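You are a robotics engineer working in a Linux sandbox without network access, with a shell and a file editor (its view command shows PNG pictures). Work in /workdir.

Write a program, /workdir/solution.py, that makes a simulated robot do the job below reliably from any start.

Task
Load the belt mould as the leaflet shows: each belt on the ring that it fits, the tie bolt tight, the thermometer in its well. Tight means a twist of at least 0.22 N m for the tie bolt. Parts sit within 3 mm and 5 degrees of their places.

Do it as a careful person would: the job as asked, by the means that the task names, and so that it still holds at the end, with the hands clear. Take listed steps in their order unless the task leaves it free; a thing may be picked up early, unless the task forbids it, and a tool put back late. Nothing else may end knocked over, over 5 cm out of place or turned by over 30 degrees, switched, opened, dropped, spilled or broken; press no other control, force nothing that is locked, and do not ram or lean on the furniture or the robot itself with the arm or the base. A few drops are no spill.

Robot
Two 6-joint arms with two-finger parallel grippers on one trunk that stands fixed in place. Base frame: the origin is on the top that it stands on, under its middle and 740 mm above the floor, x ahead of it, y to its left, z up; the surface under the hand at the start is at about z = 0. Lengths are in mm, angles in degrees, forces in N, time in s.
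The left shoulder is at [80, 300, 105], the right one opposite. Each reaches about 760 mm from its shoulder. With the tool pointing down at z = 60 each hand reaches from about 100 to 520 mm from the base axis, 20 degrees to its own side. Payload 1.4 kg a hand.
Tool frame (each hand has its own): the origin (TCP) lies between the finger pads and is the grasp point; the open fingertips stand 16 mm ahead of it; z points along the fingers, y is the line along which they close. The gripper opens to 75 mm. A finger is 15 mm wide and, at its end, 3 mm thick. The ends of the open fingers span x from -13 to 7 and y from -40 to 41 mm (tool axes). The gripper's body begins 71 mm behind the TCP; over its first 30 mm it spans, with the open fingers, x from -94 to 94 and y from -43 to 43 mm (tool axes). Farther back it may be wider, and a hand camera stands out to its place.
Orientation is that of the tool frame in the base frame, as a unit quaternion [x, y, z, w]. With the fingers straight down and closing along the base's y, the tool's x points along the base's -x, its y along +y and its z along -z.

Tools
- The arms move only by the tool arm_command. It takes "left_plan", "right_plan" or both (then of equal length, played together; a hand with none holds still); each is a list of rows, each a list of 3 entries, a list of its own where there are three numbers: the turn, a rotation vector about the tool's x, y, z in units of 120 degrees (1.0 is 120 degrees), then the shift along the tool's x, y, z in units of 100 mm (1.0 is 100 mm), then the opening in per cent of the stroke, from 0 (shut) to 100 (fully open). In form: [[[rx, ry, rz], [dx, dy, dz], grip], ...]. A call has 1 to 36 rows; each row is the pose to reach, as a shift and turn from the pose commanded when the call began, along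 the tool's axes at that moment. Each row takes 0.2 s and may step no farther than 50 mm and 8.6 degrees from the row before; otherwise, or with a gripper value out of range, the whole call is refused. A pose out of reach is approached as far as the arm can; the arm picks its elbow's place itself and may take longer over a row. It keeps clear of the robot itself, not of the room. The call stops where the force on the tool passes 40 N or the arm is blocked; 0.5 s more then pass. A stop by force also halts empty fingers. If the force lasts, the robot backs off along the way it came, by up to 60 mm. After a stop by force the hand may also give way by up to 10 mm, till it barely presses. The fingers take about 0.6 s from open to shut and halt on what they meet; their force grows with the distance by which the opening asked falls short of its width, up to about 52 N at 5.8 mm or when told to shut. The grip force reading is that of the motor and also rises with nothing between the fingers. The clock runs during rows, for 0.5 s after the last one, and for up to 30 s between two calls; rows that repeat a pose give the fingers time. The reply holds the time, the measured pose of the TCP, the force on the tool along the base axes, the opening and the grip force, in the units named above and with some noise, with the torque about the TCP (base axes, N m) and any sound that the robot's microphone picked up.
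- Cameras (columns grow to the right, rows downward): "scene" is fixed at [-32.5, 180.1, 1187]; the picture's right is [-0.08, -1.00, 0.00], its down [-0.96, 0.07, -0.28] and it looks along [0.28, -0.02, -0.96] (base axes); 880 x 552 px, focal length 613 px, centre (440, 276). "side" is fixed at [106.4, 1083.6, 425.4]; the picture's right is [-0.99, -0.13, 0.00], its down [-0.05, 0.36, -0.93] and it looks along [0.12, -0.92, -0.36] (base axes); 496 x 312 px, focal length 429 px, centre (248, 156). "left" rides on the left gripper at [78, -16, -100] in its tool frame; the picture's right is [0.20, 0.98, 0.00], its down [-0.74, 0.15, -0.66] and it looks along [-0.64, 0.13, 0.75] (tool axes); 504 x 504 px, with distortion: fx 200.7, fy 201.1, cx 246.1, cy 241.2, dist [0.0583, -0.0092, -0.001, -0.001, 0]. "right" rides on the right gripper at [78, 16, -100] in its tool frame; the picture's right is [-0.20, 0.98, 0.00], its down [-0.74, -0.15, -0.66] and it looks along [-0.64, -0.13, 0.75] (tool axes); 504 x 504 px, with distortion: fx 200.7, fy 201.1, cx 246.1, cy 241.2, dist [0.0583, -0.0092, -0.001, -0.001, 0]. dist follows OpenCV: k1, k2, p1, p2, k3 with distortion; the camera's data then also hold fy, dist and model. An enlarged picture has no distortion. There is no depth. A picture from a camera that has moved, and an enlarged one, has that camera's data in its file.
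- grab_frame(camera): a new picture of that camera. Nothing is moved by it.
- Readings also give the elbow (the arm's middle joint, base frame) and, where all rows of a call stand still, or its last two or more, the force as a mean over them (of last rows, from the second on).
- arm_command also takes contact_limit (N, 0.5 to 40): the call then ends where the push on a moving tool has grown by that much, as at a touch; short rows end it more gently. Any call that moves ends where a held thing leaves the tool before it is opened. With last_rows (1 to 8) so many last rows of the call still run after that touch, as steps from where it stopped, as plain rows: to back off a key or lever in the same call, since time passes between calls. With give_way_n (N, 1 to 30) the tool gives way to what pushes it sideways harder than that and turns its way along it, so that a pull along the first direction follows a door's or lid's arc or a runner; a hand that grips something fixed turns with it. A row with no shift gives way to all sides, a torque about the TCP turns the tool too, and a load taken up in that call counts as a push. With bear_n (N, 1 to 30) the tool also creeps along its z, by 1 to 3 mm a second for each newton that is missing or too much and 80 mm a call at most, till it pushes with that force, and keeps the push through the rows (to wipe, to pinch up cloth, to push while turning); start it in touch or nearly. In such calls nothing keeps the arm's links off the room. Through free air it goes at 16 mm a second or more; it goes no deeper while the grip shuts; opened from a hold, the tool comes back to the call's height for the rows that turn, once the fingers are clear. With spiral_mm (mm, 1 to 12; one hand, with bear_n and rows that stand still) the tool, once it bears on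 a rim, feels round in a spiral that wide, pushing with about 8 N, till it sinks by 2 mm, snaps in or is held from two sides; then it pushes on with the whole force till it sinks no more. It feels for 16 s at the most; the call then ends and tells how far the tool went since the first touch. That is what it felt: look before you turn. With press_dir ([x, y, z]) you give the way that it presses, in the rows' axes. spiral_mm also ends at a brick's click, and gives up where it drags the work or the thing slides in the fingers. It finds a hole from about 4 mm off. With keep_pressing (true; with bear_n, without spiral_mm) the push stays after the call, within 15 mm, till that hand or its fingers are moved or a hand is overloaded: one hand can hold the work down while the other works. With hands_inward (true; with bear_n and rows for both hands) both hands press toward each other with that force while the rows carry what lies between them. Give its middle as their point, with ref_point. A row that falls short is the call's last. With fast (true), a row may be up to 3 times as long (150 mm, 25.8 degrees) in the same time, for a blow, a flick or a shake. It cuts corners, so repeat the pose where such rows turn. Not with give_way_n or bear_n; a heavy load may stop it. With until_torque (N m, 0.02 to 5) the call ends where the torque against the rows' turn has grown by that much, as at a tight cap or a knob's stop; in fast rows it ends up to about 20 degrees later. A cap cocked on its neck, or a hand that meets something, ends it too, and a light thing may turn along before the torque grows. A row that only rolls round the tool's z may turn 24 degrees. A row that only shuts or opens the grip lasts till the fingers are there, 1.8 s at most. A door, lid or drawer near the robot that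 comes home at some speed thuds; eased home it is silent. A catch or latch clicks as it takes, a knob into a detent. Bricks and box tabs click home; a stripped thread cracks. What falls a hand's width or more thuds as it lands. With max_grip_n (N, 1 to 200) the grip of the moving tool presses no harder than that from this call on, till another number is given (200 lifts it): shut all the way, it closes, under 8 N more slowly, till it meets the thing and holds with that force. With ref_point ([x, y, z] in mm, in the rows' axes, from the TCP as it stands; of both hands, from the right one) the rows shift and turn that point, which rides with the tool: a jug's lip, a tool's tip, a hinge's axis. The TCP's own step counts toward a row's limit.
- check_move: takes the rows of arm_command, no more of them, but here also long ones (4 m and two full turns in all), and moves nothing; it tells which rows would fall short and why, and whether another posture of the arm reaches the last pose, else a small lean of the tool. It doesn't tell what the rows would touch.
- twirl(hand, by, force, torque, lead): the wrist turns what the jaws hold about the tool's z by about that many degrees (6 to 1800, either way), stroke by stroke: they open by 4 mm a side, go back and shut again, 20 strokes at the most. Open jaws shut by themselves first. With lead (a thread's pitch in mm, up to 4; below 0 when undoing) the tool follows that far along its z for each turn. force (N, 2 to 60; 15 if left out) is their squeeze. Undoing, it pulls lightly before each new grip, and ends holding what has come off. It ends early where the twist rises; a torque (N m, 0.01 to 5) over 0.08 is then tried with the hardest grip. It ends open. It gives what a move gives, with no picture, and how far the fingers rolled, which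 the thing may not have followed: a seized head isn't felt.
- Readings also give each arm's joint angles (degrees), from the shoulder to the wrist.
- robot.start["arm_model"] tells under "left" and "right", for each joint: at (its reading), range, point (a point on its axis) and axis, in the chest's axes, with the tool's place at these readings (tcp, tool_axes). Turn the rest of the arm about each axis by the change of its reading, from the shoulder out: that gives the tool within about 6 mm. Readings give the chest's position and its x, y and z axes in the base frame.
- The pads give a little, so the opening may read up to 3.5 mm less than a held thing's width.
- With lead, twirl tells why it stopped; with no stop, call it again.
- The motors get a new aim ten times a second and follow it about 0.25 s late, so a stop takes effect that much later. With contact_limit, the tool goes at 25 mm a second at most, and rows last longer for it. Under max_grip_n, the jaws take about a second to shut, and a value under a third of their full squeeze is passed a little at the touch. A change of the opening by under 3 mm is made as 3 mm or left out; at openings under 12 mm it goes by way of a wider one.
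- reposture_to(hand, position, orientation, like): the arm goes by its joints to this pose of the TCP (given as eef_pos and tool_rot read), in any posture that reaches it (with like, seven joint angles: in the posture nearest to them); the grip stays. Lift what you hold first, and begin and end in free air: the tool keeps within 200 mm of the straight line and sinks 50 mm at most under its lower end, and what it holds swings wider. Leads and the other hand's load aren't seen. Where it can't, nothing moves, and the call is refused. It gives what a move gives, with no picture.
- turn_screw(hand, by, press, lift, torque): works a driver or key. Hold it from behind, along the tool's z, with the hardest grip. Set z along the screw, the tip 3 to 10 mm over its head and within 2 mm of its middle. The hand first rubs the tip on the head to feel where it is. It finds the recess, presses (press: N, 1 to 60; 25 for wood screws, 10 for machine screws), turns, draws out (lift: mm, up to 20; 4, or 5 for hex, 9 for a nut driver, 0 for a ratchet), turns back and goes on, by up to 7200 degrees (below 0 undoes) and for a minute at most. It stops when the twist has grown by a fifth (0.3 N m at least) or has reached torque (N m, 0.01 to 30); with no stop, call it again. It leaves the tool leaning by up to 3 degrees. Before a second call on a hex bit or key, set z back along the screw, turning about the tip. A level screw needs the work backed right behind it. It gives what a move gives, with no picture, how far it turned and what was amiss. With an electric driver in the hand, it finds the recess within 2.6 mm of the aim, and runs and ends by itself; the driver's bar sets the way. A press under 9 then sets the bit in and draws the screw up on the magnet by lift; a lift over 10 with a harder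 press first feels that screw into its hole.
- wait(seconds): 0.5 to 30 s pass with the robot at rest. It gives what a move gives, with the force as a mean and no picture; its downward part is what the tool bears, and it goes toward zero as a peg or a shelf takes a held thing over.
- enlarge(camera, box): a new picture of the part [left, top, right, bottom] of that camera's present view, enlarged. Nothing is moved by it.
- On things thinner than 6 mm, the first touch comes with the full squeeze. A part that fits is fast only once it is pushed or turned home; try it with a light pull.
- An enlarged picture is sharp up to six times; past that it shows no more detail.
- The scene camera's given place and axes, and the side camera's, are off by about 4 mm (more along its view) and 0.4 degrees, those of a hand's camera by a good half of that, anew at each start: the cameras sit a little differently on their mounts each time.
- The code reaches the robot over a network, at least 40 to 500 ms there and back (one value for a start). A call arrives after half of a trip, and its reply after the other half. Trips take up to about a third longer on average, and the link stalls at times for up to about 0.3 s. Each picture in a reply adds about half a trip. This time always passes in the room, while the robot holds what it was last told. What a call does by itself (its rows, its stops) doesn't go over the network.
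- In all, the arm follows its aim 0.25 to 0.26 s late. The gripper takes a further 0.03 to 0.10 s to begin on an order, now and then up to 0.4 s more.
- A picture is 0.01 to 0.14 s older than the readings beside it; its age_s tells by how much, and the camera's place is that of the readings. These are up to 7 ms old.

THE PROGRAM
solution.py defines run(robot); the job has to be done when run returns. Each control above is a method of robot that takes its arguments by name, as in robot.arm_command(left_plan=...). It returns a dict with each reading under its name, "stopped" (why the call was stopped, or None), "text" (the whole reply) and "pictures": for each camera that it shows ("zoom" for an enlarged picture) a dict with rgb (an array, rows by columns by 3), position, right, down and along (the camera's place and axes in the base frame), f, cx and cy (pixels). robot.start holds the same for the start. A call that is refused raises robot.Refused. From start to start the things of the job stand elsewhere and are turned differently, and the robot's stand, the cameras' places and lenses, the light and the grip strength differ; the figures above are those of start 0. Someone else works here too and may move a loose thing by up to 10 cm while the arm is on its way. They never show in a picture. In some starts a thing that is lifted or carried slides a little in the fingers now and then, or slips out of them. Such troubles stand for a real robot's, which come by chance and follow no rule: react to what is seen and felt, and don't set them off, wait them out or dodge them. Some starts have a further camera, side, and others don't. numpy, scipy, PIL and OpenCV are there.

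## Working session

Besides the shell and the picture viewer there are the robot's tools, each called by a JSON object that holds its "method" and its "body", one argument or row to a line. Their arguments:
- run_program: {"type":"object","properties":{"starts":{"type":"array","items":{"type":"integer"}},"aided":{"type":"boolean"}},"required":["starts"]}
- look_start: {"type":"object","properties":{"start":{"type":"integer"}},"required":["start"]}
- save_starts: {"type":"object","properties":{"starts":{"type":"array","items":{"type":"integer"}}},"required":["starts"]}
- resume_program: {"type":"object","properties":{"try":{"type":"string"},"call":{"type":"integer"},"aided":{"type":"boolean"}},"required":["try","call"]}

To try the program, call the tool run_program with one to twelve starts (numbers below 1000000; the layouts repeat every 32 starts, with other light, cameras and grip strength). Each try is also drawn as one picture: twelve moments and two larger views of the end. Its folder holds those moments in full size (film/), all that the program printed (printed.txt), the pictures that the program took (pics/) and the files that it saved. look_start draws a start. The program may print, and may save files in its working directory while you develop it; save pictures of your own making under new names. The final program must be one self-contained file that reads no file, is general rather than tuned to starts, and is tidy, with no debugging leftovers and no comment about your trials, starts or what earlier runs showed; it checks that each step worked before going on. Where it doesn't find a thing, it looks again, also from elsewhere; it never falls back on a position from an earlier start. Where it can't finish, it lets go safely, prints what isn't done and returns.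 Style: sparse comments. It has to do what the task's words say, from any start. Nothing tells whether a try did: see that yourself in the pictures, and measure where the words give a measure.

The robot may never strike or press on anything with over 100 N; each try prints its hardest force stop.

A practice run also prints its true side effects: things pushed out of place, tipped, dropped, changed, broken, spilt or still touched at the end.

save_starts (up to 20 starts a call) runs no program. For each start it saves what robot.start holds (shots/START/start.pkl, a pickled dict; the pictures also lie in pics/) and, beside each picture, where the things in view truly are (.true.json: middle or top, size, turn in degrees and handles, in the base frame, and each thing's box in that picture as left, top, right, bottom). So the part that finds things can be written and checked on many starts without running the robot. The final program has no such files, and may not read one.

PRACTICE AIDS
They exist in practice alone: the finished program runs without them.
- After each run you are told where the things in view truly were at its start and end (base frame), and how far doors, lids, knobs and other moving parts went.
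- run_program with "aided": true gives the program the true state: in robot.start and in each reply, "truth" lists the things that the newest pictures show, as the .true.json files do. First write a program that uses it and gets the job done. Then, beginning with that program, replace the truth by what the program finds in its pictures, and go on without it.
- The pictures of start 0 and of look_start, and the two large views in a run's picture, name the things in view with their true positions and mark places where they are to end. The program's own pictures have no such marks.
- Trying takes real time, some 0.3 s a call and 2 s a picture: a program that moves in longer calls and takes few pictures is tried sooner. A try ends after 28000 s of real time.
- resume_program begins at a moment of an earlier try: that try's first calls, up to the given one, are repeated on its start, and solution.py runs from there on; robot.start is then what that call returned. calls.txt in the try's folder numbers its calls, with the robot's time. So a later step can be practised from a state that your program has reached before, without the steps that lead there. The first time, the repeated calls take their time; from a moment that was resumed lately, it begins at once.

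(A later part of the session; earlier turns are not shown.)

```bash
cd /workdir; grep -h -E "would meet" runs/0[345]*/log.txt | grep -v recover | sed -E 's/.*# //; s/row [0-9]+//g; s/short by.*//' | sort | uniq -c; grep -B6 -A3 "would meet" runs/051_start267/log.txt | grep -v recover | cut -c1-190 | head -24
```

```text
      1   13 c4 other right hand would fall short: , 31, 32, 33, 34, 35, 36 (: the arm would meet the other arm; 
      1   16 c4 own left hand would fall short: , 28, 29, 30, 31, 32, 33, 34, 35, 36 (: the arm would meet the robot's body; 
      1   17 c4 other left hand would fall short: , 33, 34, 35, 36 (: the arm would meet the other arm; 
      1   18 c4 own left hand would fall short: , 35, 36 (: the arm would meet the robot's body; 
      5 insert thermometer: left arm stopped:  (: the arm would meet the other arm; 
      2 insert thermometer: right arm stopped:  (: the arm would meet the other arm; 
      1 insert thermometer: right arm stopped:  (: the arm would meet the robot's body; 
      2 left arm stopped:  (: the arm would meet the other arm; 
      5 left arm: [' (: the arm would meet the other arm; 
      6 right arm stopped:  (: the arm would meet the other arm; 
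      2 right arm: [" (: the arm would meet the robot's body; 
      5 right arm: [' (: the arm would meet the other arm; 
      7 stack belt 42: left arm stopped:  (: the arm would meet the other arm; 
      7 stack belt 60: right arm stopped:  (: the arm would meet the robot's body; 
      7 stack cover: left arm stopped:  (: the arm would meet the robot's body; 
1251 c396 plan thermometer 0.1s direct [0. 0.] stations 0
1251 c396 pick thermometer right axis [-0.9  0.  -0.3] at [56.8  0.  29.2]
1267 c400   settle right 1 err [ 0.8 -1.3 -1.8] 0.4 q [ 86. -10. 123.  63.   0. -95.] F [0.0, 0.2, 1.0] w 50.2 dr [-0.   0.1  0.  -0.   0.  -0.1]
1269 c401    see right thermometer OK sup 0.73 sh 1.00 moved [0.8 1.7 0.8] 1.4
1271 c402   settle right 2 err [ 0.8 -2.2 -2.1] 0.5 q [ 87.  -9. 129.  56.  -0. -94.] F [0.1, 0.8, -0.3] w 50.2 dr [-0.1  0.1  0.1 -0.   0.1 -0.1]
1272 c403    see right thermometer OK sup 0.83 sh 1.00 moved [0.5 0.2 0.1] 0.9
1273 c404 # right arm: ["row 3 (row 3: the arm would meet the robot's body; short by 6.0 mm and 1.0 degrees)"]
1274 c405 # right arm: ["row 1 (row 1: the arm would meet the robot's body; short by 6.0 mm and 1.0 degrees)"]
1274 c406 checkpoint 406
1274 c406 >> insert thermometer
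1275 c406 plan thermometer 0.1s direct [0. 0.] stations 0
```

```bash
cd /workdir; ls; wc -l dev/p*.py
```

```text
__pycache__
dev
keep
lg
m.png
m2.png
mk
mont.py
pics
runs
shots
solution.py
start0
summ.py
vv
    88 dev/p10_geom.py
   195 dev/p20_shapes.py
   331 dev/p30_view.py
   198 dev/p35_find.py
   108 dev/p40_kin.py
   257 dev/p50_arm.py
   232 dev/p60_cell.py
   228 dev/p70_plan.py
   322 dev/p75_handle.py
    78 dev/p80_job.py
   158 dev/p85_rods.py
   174 dev/p90_run.py
  2369 total
```

```bash
cd /workdir; cat dev/p10*.py dev/p20*.py dev/p30*.py
```

```text
"""Loads the belt mould: rings with their belts, cover, collar, tie bolt, thermometer."""
from copy import copy

import cv2
import numpy as np
from scipy import fft
from scipy.sparse.csgraph import dijkstra
from scipy.spatial import ConvexHull
from scipy.spatial.distance import cdist
from scipy.spatial.transform import Rotation

UP = np.array([0.0, 0.0, 1.0])
inv = np.linalg.inv
norm = np.linalg.norm


# ---------------------------------------------------------------- geometry

def rx(a):
    c, s = np.cos(np.radians(a)), np.sin(np.radians(a))
    return np.array([[1, 0, 0], [0, c, -s], [0, s, c]])


def ry(a):
    c, s = np.cos(np.radians(a)), np.sin(np.radians(a))
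    return np.array([[c, 0, s], [0, 1, 0], [-s, 0, c]])


def rz(a):
    c, s = np.cos(np.radians(a)), np.sin(np.radians(a))
    return np.array([[c, -s, 0], [s, c, 0], [0, 0, 1]])


def rot(vector):
    return Rotation.from_rotvec(vector, degrees=True).as_matrix()


def rotvec(R):
    return Rotation.from_matrix(R).as_rotvec(degrees=True)


def pose(R=np.eye(3), p=(0, 0, 0)):
    T = np.eye(4)
    T[:3, :3], T[:3, 3] = R, p
    return T


def shift(x=0.0, y=0.0, z=0.0):
    return pose(p=(x, y, z))


def apply(T, points):
    return np.asarray(points) @ T[:3, :3].T + T[:3, 3]


def about(R, point):
    return pose(R, point - R @ point)


def unit(v):
    v = np.asarray(v, float)
    return v / np.maximum(norm(v, axis=-1, keepdims=True), 1e-12)


def angle(a, b):
    return np.degrees(np.arccos(np.clip(unit(a) @ unit(b), -1, 1)))


def bearing(v):
    return np.degrees(np.arctan2(v[1], v[0]))


def swing(a, b):
    """The least rotation that takes direction a to direction b."""
    axis = np.cross(a, b)
    if norm(axis) < 1e-9:
        axis = np.cross(a, [0.6, 0.8, 0.01])
    return rot(unit(axis) * angle(a, b))


def blend(A, B, t):
    R = A[:3, :3] @ rot(rotvec(A[:3, :3].T @ B[:3, :3]) * t)
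    return pose(R, A[:3, 3] + (B[:3, 3] - A[:3, 3]) * t)


def gap(A, B):
    return norm(A[:3, 3] - B[:3, 3]), norm(rotvec(A[:3, :3].T @ B[:3, :3]))



# ---------------------------------------------------------------- shapes
# Each shape gives its edges, what it hides from an eye, and its distance from points.
# An edge point is (place, tangent, radius); a slender shaft gives its middle line and its radius.

def columns(*values):
    return np.stack(np.broadcast_arrays(*values), -1)


class Lathe:
    """A solid of revolution about z, from its outline of (radius, height)."""

    def __init__(self, outline, faint=()):
        self.outline = np.array(outline, float)
        self.faint = faint
        self.radius, self.top = self.outline.max(0)
        self.foot = self.outline[:, 1].min()
        self.centre = np.array([0, 0, (self.top + self.foot) / 2])
        self.bound = np.hypot(self.radius, (self.top - self.foot) / 2)
        size = ((self.top - self.foot) * 10 + 5, self.radius * 10 + 5)
        section = np.zeros(np.int32(size), np.uint8)
        cv2.fillPoly(section, [np.int32(np.round((self.outline - [0, self.foot]) * 10 + [0, 2]))], 1)
        self.section = cv2.erode(section, np.ones((3, 3), np.uint8)) > 0

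    def inside(self, p):
        r = np.clip(np.hypot(p[..., 0], p[..., 1]) * 10 + 0.5, 0, self.section.shape[1] - 1)
        z = np.clip((p[..., 2] - self.foot) * 10 + 2.5, 0, self.section.shape[0] - 1)
        return self.section[z.astype(int), r.astype(int)]

    def hides(self, points, eye):
        ray = unit(eye - points)
        along = ((self.centre - points) * ray).sum(1)
        half = self.bound ** 2 - norm(points + along[:, None] * ray - self.centre, axis=1) ** 2
        half = np.sqrt(np.maximum(half, 0))
        near, far = np.maximum(along - half, 0.3), np.minimum(along + half, norm(eye - points, axis=1))
        hidden = np.zeros(len(points), bool)
        i = np.flatnonzero(far > near)
        t = near[i, None] + (far - near)[i, None] * np.linspace(0, 1, 48) ** 1.7
        hidden[i] = self.inside(points[i, None] + t[..., None] * ray[i, None]).any(1)
        return hidden

    def edges(self, eye, step):
        found = []
        facing, away = np.arctan2(eye[1], eye[0]), np.hypot(eye[0], eye[1])
        for i, (r, z) in enumerate(self.outline):
            if r > 0 and i not in self.faint:
                a = facing + np.linspace(0, 2 * np.pi, max(12, int(2 * np.pi * r / step)), endpoint=False)
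                found.append(columns(r * np.cos(a), r * np.sin(a), z, -np.sin(a), np.cos(a), 0, 0))
            r2, z2 = self.outline[(i + 1) % len(self.outline)]
            if r == r2 and z2 - z > 2 and 0 < r < away:
                slender = z2 - z > 15 * r
                h = np.linspace(z, z2, max(2, int((z2 - z) / step * (1 + slender))) + 2)[1:-1]
                for a in [facing] if slender else facing + np.arccos(r / away) * np.array([1, -1]):
                    lift = slender * r * (eye[2] - h) / away
                    found.append(columns(r * np.cos(a), r * np.sin(a), h + lift, 0, 0, 1, r * slender))
        return np.vstack(found)

    def distance(self, p):
        side = np.roll(self.outline, -1, 0) - self.outline
        d = np.stack([np.hypot(p[:, 0], p[:, 1]), p[:, 2]], -1)[:, None] - self.outline
        t = np.clip((d * side).sum(-1) / (side ** 2).sum(-1), 0, 1)
        return norm(d - t[..., None] * side, axis=-1).min(1) * np.where(self.inside(p), -1, 1)


class Hull:
    """A convex solid; its edges are those of the given chains of corners."""

    def __init__(self, corners, chains=()):
        corners = np.array(corners, float)
        self.planes = np.unique(ConvexHull(corners).equations.round(5), axis=0)
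        self.lines = [(corners[i], corners[j]) for chain in chains for i, j in zip(chain, chain[1:])]
        self.centre = (corners.min(0) + corners.max(0)) / 2
        self.bound = norm(corners - self.centre, axis=1).max()

    def hides(self, points, eye):
        depth = points @ self.planes[:, :3].T + self.planes[:, 3] + 0.15
        rate = (eye - points) @ self.planes[:, :3].T + 1e-9
        enter = np.where(rate < 0, -depth / rate, 0).max(1, initial=0)
        leave = np.where(rate > 0, -depth / rate, 1).min(1, initial=1)
        return leave > enter

    def edges(self, eye, step):
        found = []
        for a, b in self.lines:
            t = np.linspace(0.06, 0.94, max(3, int(norm(b - a) / step / 1.5)))
            found.append(columns(*(a + np.outer(t, b - a)).T, *unit(b - a), 0))
        return np.vstack(found)

    def distance(self, p):
        return (p @ self.planes[:, :3].T + self.planes[:, 3]).max(1)


def block(length, width, height, bevel):
    """A box that stands on z = 0, with a bevel round its top."""
    levels = [(bevel, height), (0, height - bevel), (0, min(bevel, 1.0))]
    corners = [(i * (length / 2 - inset), j * (width / 2 - inset), z)
               for inset, z in levels for i, j in ((1, 1), (-1, 1), (-1, -1), (1, -1))]
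    return Hull(corners, [(k, k + 1, k + 2, k + 3, k) for k in (0, 4, 8)])


class Body:
    """Shapes fixed to one another."""

    def __init__(self, *members):
        members = [m if isinstance(m, tuple) else (m, np.eye(4)) for m in members]
        self.members = [(shape, T, inv(T)) for shape, T in members]
        centres = np.array([apply(T, shape.centre) for shape, T in members])
        bounds = np.array([shape.bound for shape, _ in members])
        self.centre = centres[bounds.argmax()]
        self.bound = (norm(centres - self.centre, axis=1) + bounds).max()

    def hides(self, points, eye):
        return np.any([shape.hides(apply(back, points), apply(back, eye)) for shape, _, back in self.members], 0)

    def edges(self, eye, step):
        found = [(shape.edges(apply(back, eye), step), T) for shape, T, back in self.members]
        return np.vstack([np.c_[apply(T, e[:, :3]), e[:, 3:6] @ T[:3, :3].T, e[:, 6]] for e, T in found])

    def distance(self, p):
        return np.min([shape.distance(apply(back, p)) for shape, _, back in self.members], 0)


class Balls:
    """A cluster of balls, as it stands for an arm."""

    def __init__(self, centres, radii):
        self.centres, self.radii = centres, radii
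        self.centre = centres.mean(0)
        self.bound = (norm(centres - self.centre, axis=1) + radii).max()

    def hides(self, points, eye):
        far = norm(points - eye, axis=1, keepdims=True)
        along = np.clip((points - eye) / far @ (self.centres - eye).T, 0, far)
        return (norm(self.centres - eye, axis=1) ** 2 - along ** 2 < self.radii ** 2).any(1)

    def distance(self, p):
        return (cdist(p, self.centres) - self.radii).min(1)


def post(radius, foot, top):
    return Lathe([(0, foot), (radius, foot), (radius, top), (0, top)])


SOCKET = [(4.75, 6), (9.3, 6), (9.3, 1.4), (10.7, 0)]


def spigot(z):
    return [(9, z), (9, z + 3.2), (7.4, z + 5), (6.25, z + 5), (4.75, z + 3)]


def ring(size):
    r = size / 2
    return Lathe(SOCKET + [(r, 0.5), (r, 8), (r - 4, 8), (r - 4, 18.75), (r - 5.57, 21)] + spigot(21),
                 faint=(1, 6, 9))


def belt(size):
    return Lathe([(size / 2 - 3.3, 0), (size / 2, 0), (size / 2, 12), (size / 2 - 3.3, 12)])


def well(radius, foot, top, hole):
    return Lathe([(radius, foot), (radius, top - 1), (radius - 1, top), (hole + 2, top), (hole, top - 3),
                  (hole, foot)], faint=(5,))


WELL_AT = np.array([68.0, 0.0, 48.0])
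COVER = Lathe(SOCKET + [(19, 0.3), (19, 12.9), (18, 14)] + spigot(14), faint=(1, 7))
COLLAR = Lathe(SOCKET + [(14, 0.4), (14, 16), (6.75, 16), (4.75, 14)], faint=(1,))
BASE = Body(block(180, 120, 18, 2), Lathe([(4.75, 18)] + spigot(18), faint=(0,)),
            (well(10, 18, 48, 2.5), shift(WELL_AT[0])))
HOLDER = Body(block(130, 60, 12, 1.5), (well(10, 12, 90, 4.75), shift(-35)), (well(10, 12, 42, 2.5), shift(36)))
LEAFLET = Hull([(x, y, z) for y, z in ((-96, 0), (53, 265), (96, 0)) for x in (-210, 210)], [(0, 1, 3, 2, 0)])
ROLL = post(80, 0, 40)
BOARD = Hull([(x, y, z) for x in (-900, 900) for y in (105, 300) for z in (0, 150)])
BOXES = Hull([(x, y, z) for x in (-750, -400) for y in (-75, 110) for z in (0, 105)])
PEDESTAL = Hull([(x, y, z) for x in (-41, 41) for y in (-106, 106) for z in (-20, 64)])
MAST = Lathe([(0, 0), (58, 0), (58, 45), (38, 70), (38, 600), (0, 600)])
# The bolt and the thermometer have their origin at the tip and their z towards the head.
BOLT = Lathe([(0, 0), (2.8, 0), (4, 2.5), (4, 144), (10, 144), (11, 145), (11, 154), (18.7, 154), (18.7, 168.3),
              (14.5, 168.3), (14.5, 170), (0, 170)], faint=(1, 2, 3, 4, 6, 9))
THERMOMETER = Lathe([(0, 0), (1.9, 3), (1.9, 50.5), (5.5, 50.5), (5.5, 55.5), (17.5, 55.5), (19, 57), (19, 68),
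                     (0, 68)], faint=(1, 2, 4))
FINGER = Hull([(-33.4, 0.7, -18.8), (-6.5, -0.4, 12.1), (5, 0.2, 14.5), (5.9, 2.6, 13.8), (6.2, 7.3, -13.5),
               (6.5, 0, -13), (6.5, 0, -45), (-55, 0, -45), (-6, 2.6, 12), (-55, 12, -45), (6.3, 12, -30)],
              [(0, 1, 2, 3, 4)])
FINGER_ROOT = Hull([(6.2, 7.3, -13.5), (6.5, 24.5, -55), (6.5, 0, -13.5), (6.5, 0, -71), (6.5, 27, -66),
                    (-33, 0, -19), (-78, 0, -71), (-78, 26, -66), (-33, 7, -19)], [(0, 1)])
PALM = Hull([(x, y, z) for x in (-94, -12) for y in (-52, 52) for z in (-60, -200)])


def fingers(opening):
    mirror = pose(np.diag([1.0, -1.0, 1.0]))
    return Body(*[(shape, M @ shift(0, opening / 2))
                  for shape in (FINGER, FINGER_ROOT) for M in (np.eye(4), mirror)])

# ---------------------------------------------------------------- pictures

WOOD = np.array([180, 145, 105])


def sample(image, px):
    flat = px.reshape(-1, 2).astype(np.float32)
    padded = np.resize(flat, (-(-len(flat) // 1024), 1024, 2))
    values = cv2.remap(image, padded, None, cv2.INTER_LINEAR)
    return values.reshape(-1, *image.shape[2:])[:len(flat)].reshape(*px.shape[:-1], *image.shape[2:])


def lab_of(rgb):
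    return cv2.cvtColor(rgb.astype(np.float32) / 255, cv2.COLOR_RGB2Lab)


def shades(lab):
    """Lightness, chroma and hue."""
    light, a, b = np.moveaxis(lab, -1, 0)
    return light, np.hypot(a, b), np.degrees(np.arctan2(b, a)) % 360


def contrasts(rgb, steel):
    """Smooth channels to seek edges in; with steel, those that set grey and black off against colour."""
    light, a, b = cv2.split(lab_of(rgb))
    if steel:
        red, green, blue = [np.log(c + np.float32(25)) for c in cv2.split(rgb)]
        light, a, b = np.minimum(light, 38), 45 * (red - blue), 25 * (red - green)
    else:
        a, b = 0.7 * a, 0.7 * b
    return [cv2.GaussianBlur(c, (0, 0), sigma) for c, sigma in ((light, 0.9), (a, 1.1), (b, 1.1))]


def gradients(channels):
    return [cv2.merge([cv2.Scharr(c, -1, *way, scale=1 / 32) for c in channels]) for way in ((1, 0), (0, 1))]


class Edges:
    """The edges of a colour picture; ridges holds their direction as a doubled angle."""

    def __init__(self, rgb, steel=False):
        self.gx, self.gy = gx, gy = gradients(contrasts(rgb, steel))
        a = sum(gx[..., i] ** 2 - gy[..., i] ** 2 for i in range(3))
        b = sum(2 * gx[..., i] * gy[..., i] for i in range(3))
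        power = cv2.magnitude(a, b) + 1e-9
        strength = np.sqrt(power)
        self.floor = float(np.clip(2.5 * np.median(strength[::3, ::3]), 0.45, 1.3))
        dx, dy = cv2.polarToCart(None, cv2.phase(a, b) / 2)
        x, y = np.meshgrid(*[np.arange(n, dtype=np.float32) for n in rgb.shape[1::-1]], sparse=True)
        ahead = cv2.remap(strength, x + dx, y + dy, cv2.INTER_LINEAR)
        behind = cv2.remap(strength, x - dx, y - dy, cv2.INTER_LINEAR)
        weight = np.clip(strength / self.floor - 1, 0, 1) * (strength >= ahead) * (strength > behind)
        self.ridges = np.dstack([weight * a / power, weight * b / power])
        self.blurred = {}

    def oriented(self, sigma):
        if sigma not in self.blurred:
            self.blurred[sigma] = cv2.GaussianBlur(self.ridges, (0, 0), sigma) * np.float32(2.5 * sigma)
        return self.blurred[sigma]

    def edge_offsets(self, px, normals, reach):
        """How far along each normal the nearest clear edge lies (nan where there is none)."""
        steps = np.arange(-np.ceil(reach) - 1, np.ceil(reach) + 1.1, 0.5)
        at = px[:, None] + steps[:, None] * normals[:, None]
        gx, gy = sample(self.gx, at), sample(self.gy, at)
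        nx, ny = normals[:, 0, None, None], normals[:, 1, None, None]
        across, lengthwise = norm(gx * nx + gy * ny, axis=2), norm(gy * nx - gx * ny, axis=2)
        left, mid, right = across[:, :-4], across[:, 2:-2], across[:, 4:]
        peak = (mid >= across[:, 1:-3]) & (mid > across[:, 3:-1]) & (mid > self.floor)
        peak &= lengthwise[:, 2:-2] < 0.6 * mid
        merit = peak * np.minimum(mid / self.floor, 4) ** 0.5 * np.exp(-(steps[2:-2] / reach) ** 2 * 2)
        best = np.arange(len(px)), merit.argmax(1)
        bend = np.minimum(left[best] - 2 * mid[best] + right[best], -1e-6)
        fine = np.clip(0.5 * (left[best] - right[best]) / bend, -0.5, 0.5)
        return np.where(merit[best] > 0, steps[2:-2][best[1]] + fine, np.nan)

    def bar_offsets(self, px, normals, radii, reach):
        """How far along each normal the middle of a bar lies, whose sides may seem to be drawn in."""
        steps = np.arange(-reach - 0.5, reach + 0.6, 0.25)
        halves = np.outer(radii, [0.55, 0.7, 0.85, 1.0]) + 0.4
        sides = steps[:, None] + np.multiply.outer([-1, 1], halves[:, None])
        at = px[:, None, None] + sides[..., None] * normals[:, None, None]
        nx, ny = normals.T[..., None, None, None]
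        before, after = sample(self.gx, at) * nx + sample(self.gy, at) * ny
        strength = np.sqrt(np.maximum(-(before * after).sum(-1), 0)).mean(-1)
        best = strength.argmax(1)
        clear = (strength.max(1) > 0.5 * self.floor) & (0 < best) & (best < len(steps) - 1)
        return np.where(clear, steps[best], np.nan)


class View:
    """A picture with its camera's pose T, and the shapes known to stand in the way."""

    def __init__(self, picture, camera=None):
        self.rgb, self.camera = picture['rgb'], camera
        self.size = np.array(self.rgb.shape[1::-1])
        axes = np.array([picture['right'], picture['down'], picture['along']]).T
        self.T = pose(rot(rotvec(axes)), picture['position'])
        self.f = np.array([picture['f'], picture.get('fy', picture['f'])])
        self.c = np.array([picture['cx'], picture['cy']]) - 0.5
        self.dist = picture.get('dist')
        self.screens, self.traced, self.edges = [], {}, None

    def part(self, point, radius, steel=False):
        """The part of the view round a point, with its edges."""
        centre, half = self.project(point), radius * self.scale(point) * 1.2 + 12
        low = np.int32(np.clip((centre - half) // 48 * 48, 0, self.size - 48))
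        high = np.int32(np.clip((centre + half) // 48 * 48 + 48, low + 48, self.size))
        part, key = copy(self), (*low, *high, steel)
        part.rgb, part.c, part.size = self.rgb[low[1]:high[1], low[0]:high[0]], self.c - low, high - low
        if key not in self.traced:
            if sum(edges.gx.size for edges in self.traced.values()) > 2e6:
                self.traced.clear()
            self.traced[key] = Edges(part.rgb, steel)
        part.edges = self.traced[key]
        return part

    def halved(self):
        half = copy(self)
        half.size, half.f, half.c, half.traced = self.size // 2, self.f / 2, self.c / 2 - 0.25, {}
        even = self.rgb[:2 * half.size[1], :2 * half.size[0]]
        half.rgb = cv2.resize(even, tuple(half.size), interpolation=cv2.INTER_AREA)
        return half

    def balance(self):
        """Evens out brightness and colour cast, by the wood of the table."""
        few = self.rgb[::6, ::6]
        light, chroma, hue = shades(lab_of(few))
        wood = (chroma > 0.2 * (light + 16)) & (50 < hue) & (hue < 100)
        if wood.mean() > 0.08:
            self.rgb, self.traced = cv2.transform(self.rgb, np.diag(WOOD / np.median(few[wood], 0))), {}

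    def colours(self, px):
        return lab_of(sample(self.rgb, px)[None])[0]

    @property
    def eye(self):
        return self.T[:3, 3]

    def project(self, points):
        p = (points - self.eye) @ self.T[:3, :3]
        xy = p[..., :2] / np.maximum(p[..., 2:], 1.0)
        if self.dist is not None:
            k1, k2, p1, p2, k3 = self.dist
            xy = np.clip(xy, -2, 2)
            x, y, r2 = xy[..., 0], xy[..., 1], np.minimum((xy ** 2).sum(-1), 4.0)
            k = 1 + r2 * (k1 + r2 * (k2 + r2 * k3))
            xy = np.stack([x * k + 2 * p1 * x * y + p2 * (r2 + 2 * x * x),
                           y * k + 2 * p2 * x * y + p1 * (r2 + 2 * y * y)], -1)
        return xy * self.f + self.c

    def rays(self, px):
        xy = (np.asarray(px, float) - self.c) / self.f
        if self.dist is not None:
            flat = cv2.undistortPoints(xy.reshape(-1, 1, 2), np.eye(3), np.array(self.dist, float))
            xy = flat.reshape(xy.shape)
        return np.concatenate([xy, np.ones_like(xy[..., :1])], -1) @ self.T[:3, :3].T

    def ground(self, px, z=0.0):
        ray = self.rays(px)
        return self.eye + ray * ((z - self.eye[2]) / ray[..., 2:])

    def scale(self, points):
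        """Pixels per mm."""
        return self.f[0] / np.maximum((points - self.eye) @ self.T[:3, 2], 20.0)

    def shows(self, points, screens=()):
        px = self.project(points)
        seen = ((px > 3) & (px < self.size - 4)).all(-1) & ((points - self.eye) @ self.T[:3, 2] > 10)
        rays = unit(points - self.eye)
        for screen, S in self.screens + list(screens):
            towards = apply(S, screen.centre) - self.eye
            behind = np.flatnonzero(seen & (towards @ towards - (rays @ towards) ** 2 < screen.bound ** 2))
            for k in range(0, len(behind), 4000):
                i = behind[k:k + 4000]
                seen[i] = ~screen.hides(apply(inv(S), points[i]), apply(inv(S), self.eye))
        return seen


class Contour:
    """The visible edges of a shape at pose T in one view, as points in the base frame."""

    def __init__(self, view, shape, T, spacing=5.0, most=700):
        self.view = view
        eye = apply(inv(T), view.eye)
        edges = shape.edges(eye, max(spacing / view.scale(apply(T, shape.centre)), 0.6))
        edges = edges[np.linspace(0, len(edges) - 1, min(len(edges), 2 * most)).astype(int)]
        edges = edges[~shape.hides(edges[:, :3], eye)]
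        shown = view.shows(apply(T, edges[:, :3]))
        self.share = shown.sum() / max(len(edges), 1)
        self.points = apply(T, edges[shown, :3])
        self.px, self.radii = view.project(self.points), edges[shown, 6] * view.scale(self.points)
        along = unit(view.project(self.points + 0.1 * edges[shown, 3:6] @ T[:3, :3].T) - self.px)
        self.normals = np.c_[-along[:, 1], along[:, 0]]
        self.double = np.c_[self.normals[:, 0] ** 2 - self.normals[:, 1] ** 2,
                            2 * self.normals[:, 0] * self.normals[:, 1]].astype(np.float32)
        self.sides = self.normals * (0.8 * self.radii * np.resize([1, 1, -1, -1], len(self.px)))[:, None]

    def scores(self, px, sigma, every=1):
        """How well the picture's edges match, for many placings px of these points."""
        match = (sample(self.view.edges.oriented(sigma), px + self.sides[::every]) * self.double[::every]).sum(-1)
        return np.clip(match, -0.3, 1.0).mean(-1)

    def offsets(self, reach):
        offsets = self.view.edges.edge_offsets(self.px, self.normals, reach)
        bar = self.radii > 0
        if bar.any():
            offsets[bar] = self.view.edges.bar_offsets(self.px[bar], self.normals[bar], self.radii[bar], reach)
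        return offsets

    def support(self):
        reach = np.clip(0.3 * self.view.scale(self.points[0]), 1.3, 2.2)
        return float(np.mean(np.abs(self.offsets(reach + 1)) < reach))


def freedom(shifts, turns=(0, 0, 0), axes=np.eye(3)):
    """Rows of likely motions (mm, degrees) along and about the given axes."""
    rows = [np.r_[axes[:, i] * s, 0, 0, 0] for i, s in enumerate(shifts) if s]
    rows += [np.r_[0, 0, 0, axes[:, i] * s] for i, s in enumerate(turns) if s]
    return np.array(rows)


def moved(points, motions, pivot):
    R = Rotation.from_rotvec(motions[:, 3:], degrees=True).as_matrix()
    return (points - pivot) @ R.transpose(0, 2, 1) + pivot + motions[:, None, :3]


def displaced(T, motion, pivot):
    return shift(*motion[:3]) @ about(rot(motion[3:]), pivot) @ T


class Fit:
    """A shape's pose found from the edges in a view, as amounts x of the free motions."""

    def __init__(self, view, shape, T, free, steel=False, search=True):
        self.shape, self.free, self.pivot = shape, free, apply(T, shape.centre)
        self.view = view.part(self.pivot, shape.bound + 2 * norm(free[:, :3], axis=0).max(), steel)
        self.start = self.T = T
        self.support = self.share = best = 0.0
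        for seed in self.search() if search else [np.zeros(len(free))]:
            x, contour, firmness = self.refine(seed)
            if contour and contour.support() * contour.share ** 0.3 > best:
                self.T, self.x, self.firmness = self.at(x), x, firmness
                self.support, self.share = contour.support(), contour.share
                self.count = self.support * len(contour.px)
                best = self.support * self.share ** 0.3

    def at(self, x):
        return displaced(self.start, x @ self.free, self.pivot)

    def contour(self, x, **options):
        contour = Contour(self.view, self.shape, self.at(x), **options)
        return contour if len(contour.px) >= 8 else None

    def placed(self, contour, x, xs, every=1):
        rest = apply(self.start @ inv(self.at(x)), contour.points[::every])
        return self.view.project(moved(rest, xs @ self.free, self.pivot))

    def slopes(self, contour, x):
        px = self.placed(contour, x, x + np.vstack([0 * x, 0.01 * np.eye(len(x))]))
        return ((px[1:] - px[0]) * contour.normals).sum(-1).T * 100

    def search(self):
        """Particles over the free motions, on ever sharper edges; gives a few distinct poses."""
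        n = len(self.free)
        x = np.zeros(n)
        contour = self.contour(x, most=200)
        if not contour:
            return []
        slopes = self.slopes(contour, x)
        stiffness = slopes.T @ slopes / len(slopes)
        widest = np.sqrt(np.linalg.eigvalsh(stiffness)[-1])
        blurs = [s for s in (12.0, 8.0, 5.0, 3.0) if s < widest / 2.5] + [2.0, 1.3]
        random = np.random.default_rng(0)
        xs = random.normal(size=(800 * len(blurs), n))
        xs[0] = 0
        for level, blur in enumerate(blurs):
            jitter = np.linalg.cholesky(inv(stiffness / blur ** 2 + 4 * np.eye(n)))
            if level:
                x = xs[0]
                contour = self.contour(x, most=200)
                if not contour:
                    return []
            for _ in range(3):
                every = 3 if len(xs) > 1000 else 1
                merit = contour.scores(self.placed(contour, x, xs, every), blur, every) - 0.006 * (xs ** 2).sum(1)
                elite = self.distinct(xs[np.argsort(-merit)[:300]], stiffness, 0.8 * blur, 20)
                children = np.repeat(elite, 20, 0)
                xs = np.vstack([elite, children + random.normal(size=children.shape) @ jitter.T * 0.7])
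        return self.distinct(elite, stiffness, 2.0, 3)

    @staticmethod
    def distinct(xs, stiffness, apart, most):
        kept = []
        while len(xs) and len(kept) < most:
            kept.append(xs[0])
            d = xs - xs[0]
            xs = xs[((d @ stiffness) * d).sum(1) > apart ** 2]
        return np.array(kept)

    def refine(self, x):
        for reach in (3.5, 2.5, 1.5):
            contour = self.contour(x)
            if not contour:
                return x, None, None
            offsets = contour.offsets(reach)
            J, offsets = self.slopes(contour, x)[~np.isnan(offsets)], offsets[~np.isnan(offsets)]
            step = 0 * x
            for _ in range(4):
                weight = 0.3 / (1 + ((offsets - J @ step) / (0.35 * reach)) ** 2) ** 2
                H = (J.T * weight) @ J
                step = np.linalg.solve(H + np.eye(len(x)), (J.T * weight) @ offsets - x)
            x = x + step
        return x, self.contour(x), H / (weight.sum() + 1e-9)


def stitched(wide, tiles, zoom):
    """One large picture from enlarged parts of a wide one."""
    size = np.int32(np.array(wide['rgb'].shape[1::-1]) * zoom)
    whole = dict(wide, f=wide['f'] * zoom, cx=wide['cx'] * zoom, cy=wide['cy'] * zoom)
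    whole['rgb'] = cv2.resize(wide['rgb'], tuple(size), interpolation=cv2.INTER_CUBIC)
    for tile in tiles:
        k = whole['f'] / tile['f']
        M = np.array([[k, 0, whole['cx'] - 0.5 - k * (tile['cx'] - 0.5)],
                      [0, k, whole['cy'] - 0.5 - k * (tile['cy'] - 0.5)]])
        inside = cv2.warpAffine(np.ones(tile['rgb'].shape[:2], np.uint8), M, tuple(size), flags=cv2.INTER_NEAREST)
        part = cv2.warpAffine(tile['rgb'], M, tuple(size), flags=cv2.INTER_CUBIC, borderMode=cv2.BORDER_REPLICATE)
        gain = np.divide(cv2.mean(whole['rgb'], inside)[:3], cv2.mean(part, inside)[:3])
        cv2.copyTo(cv2.transform(part, np.diag(gain)), inside, whole['rgb'])
    return whole
```

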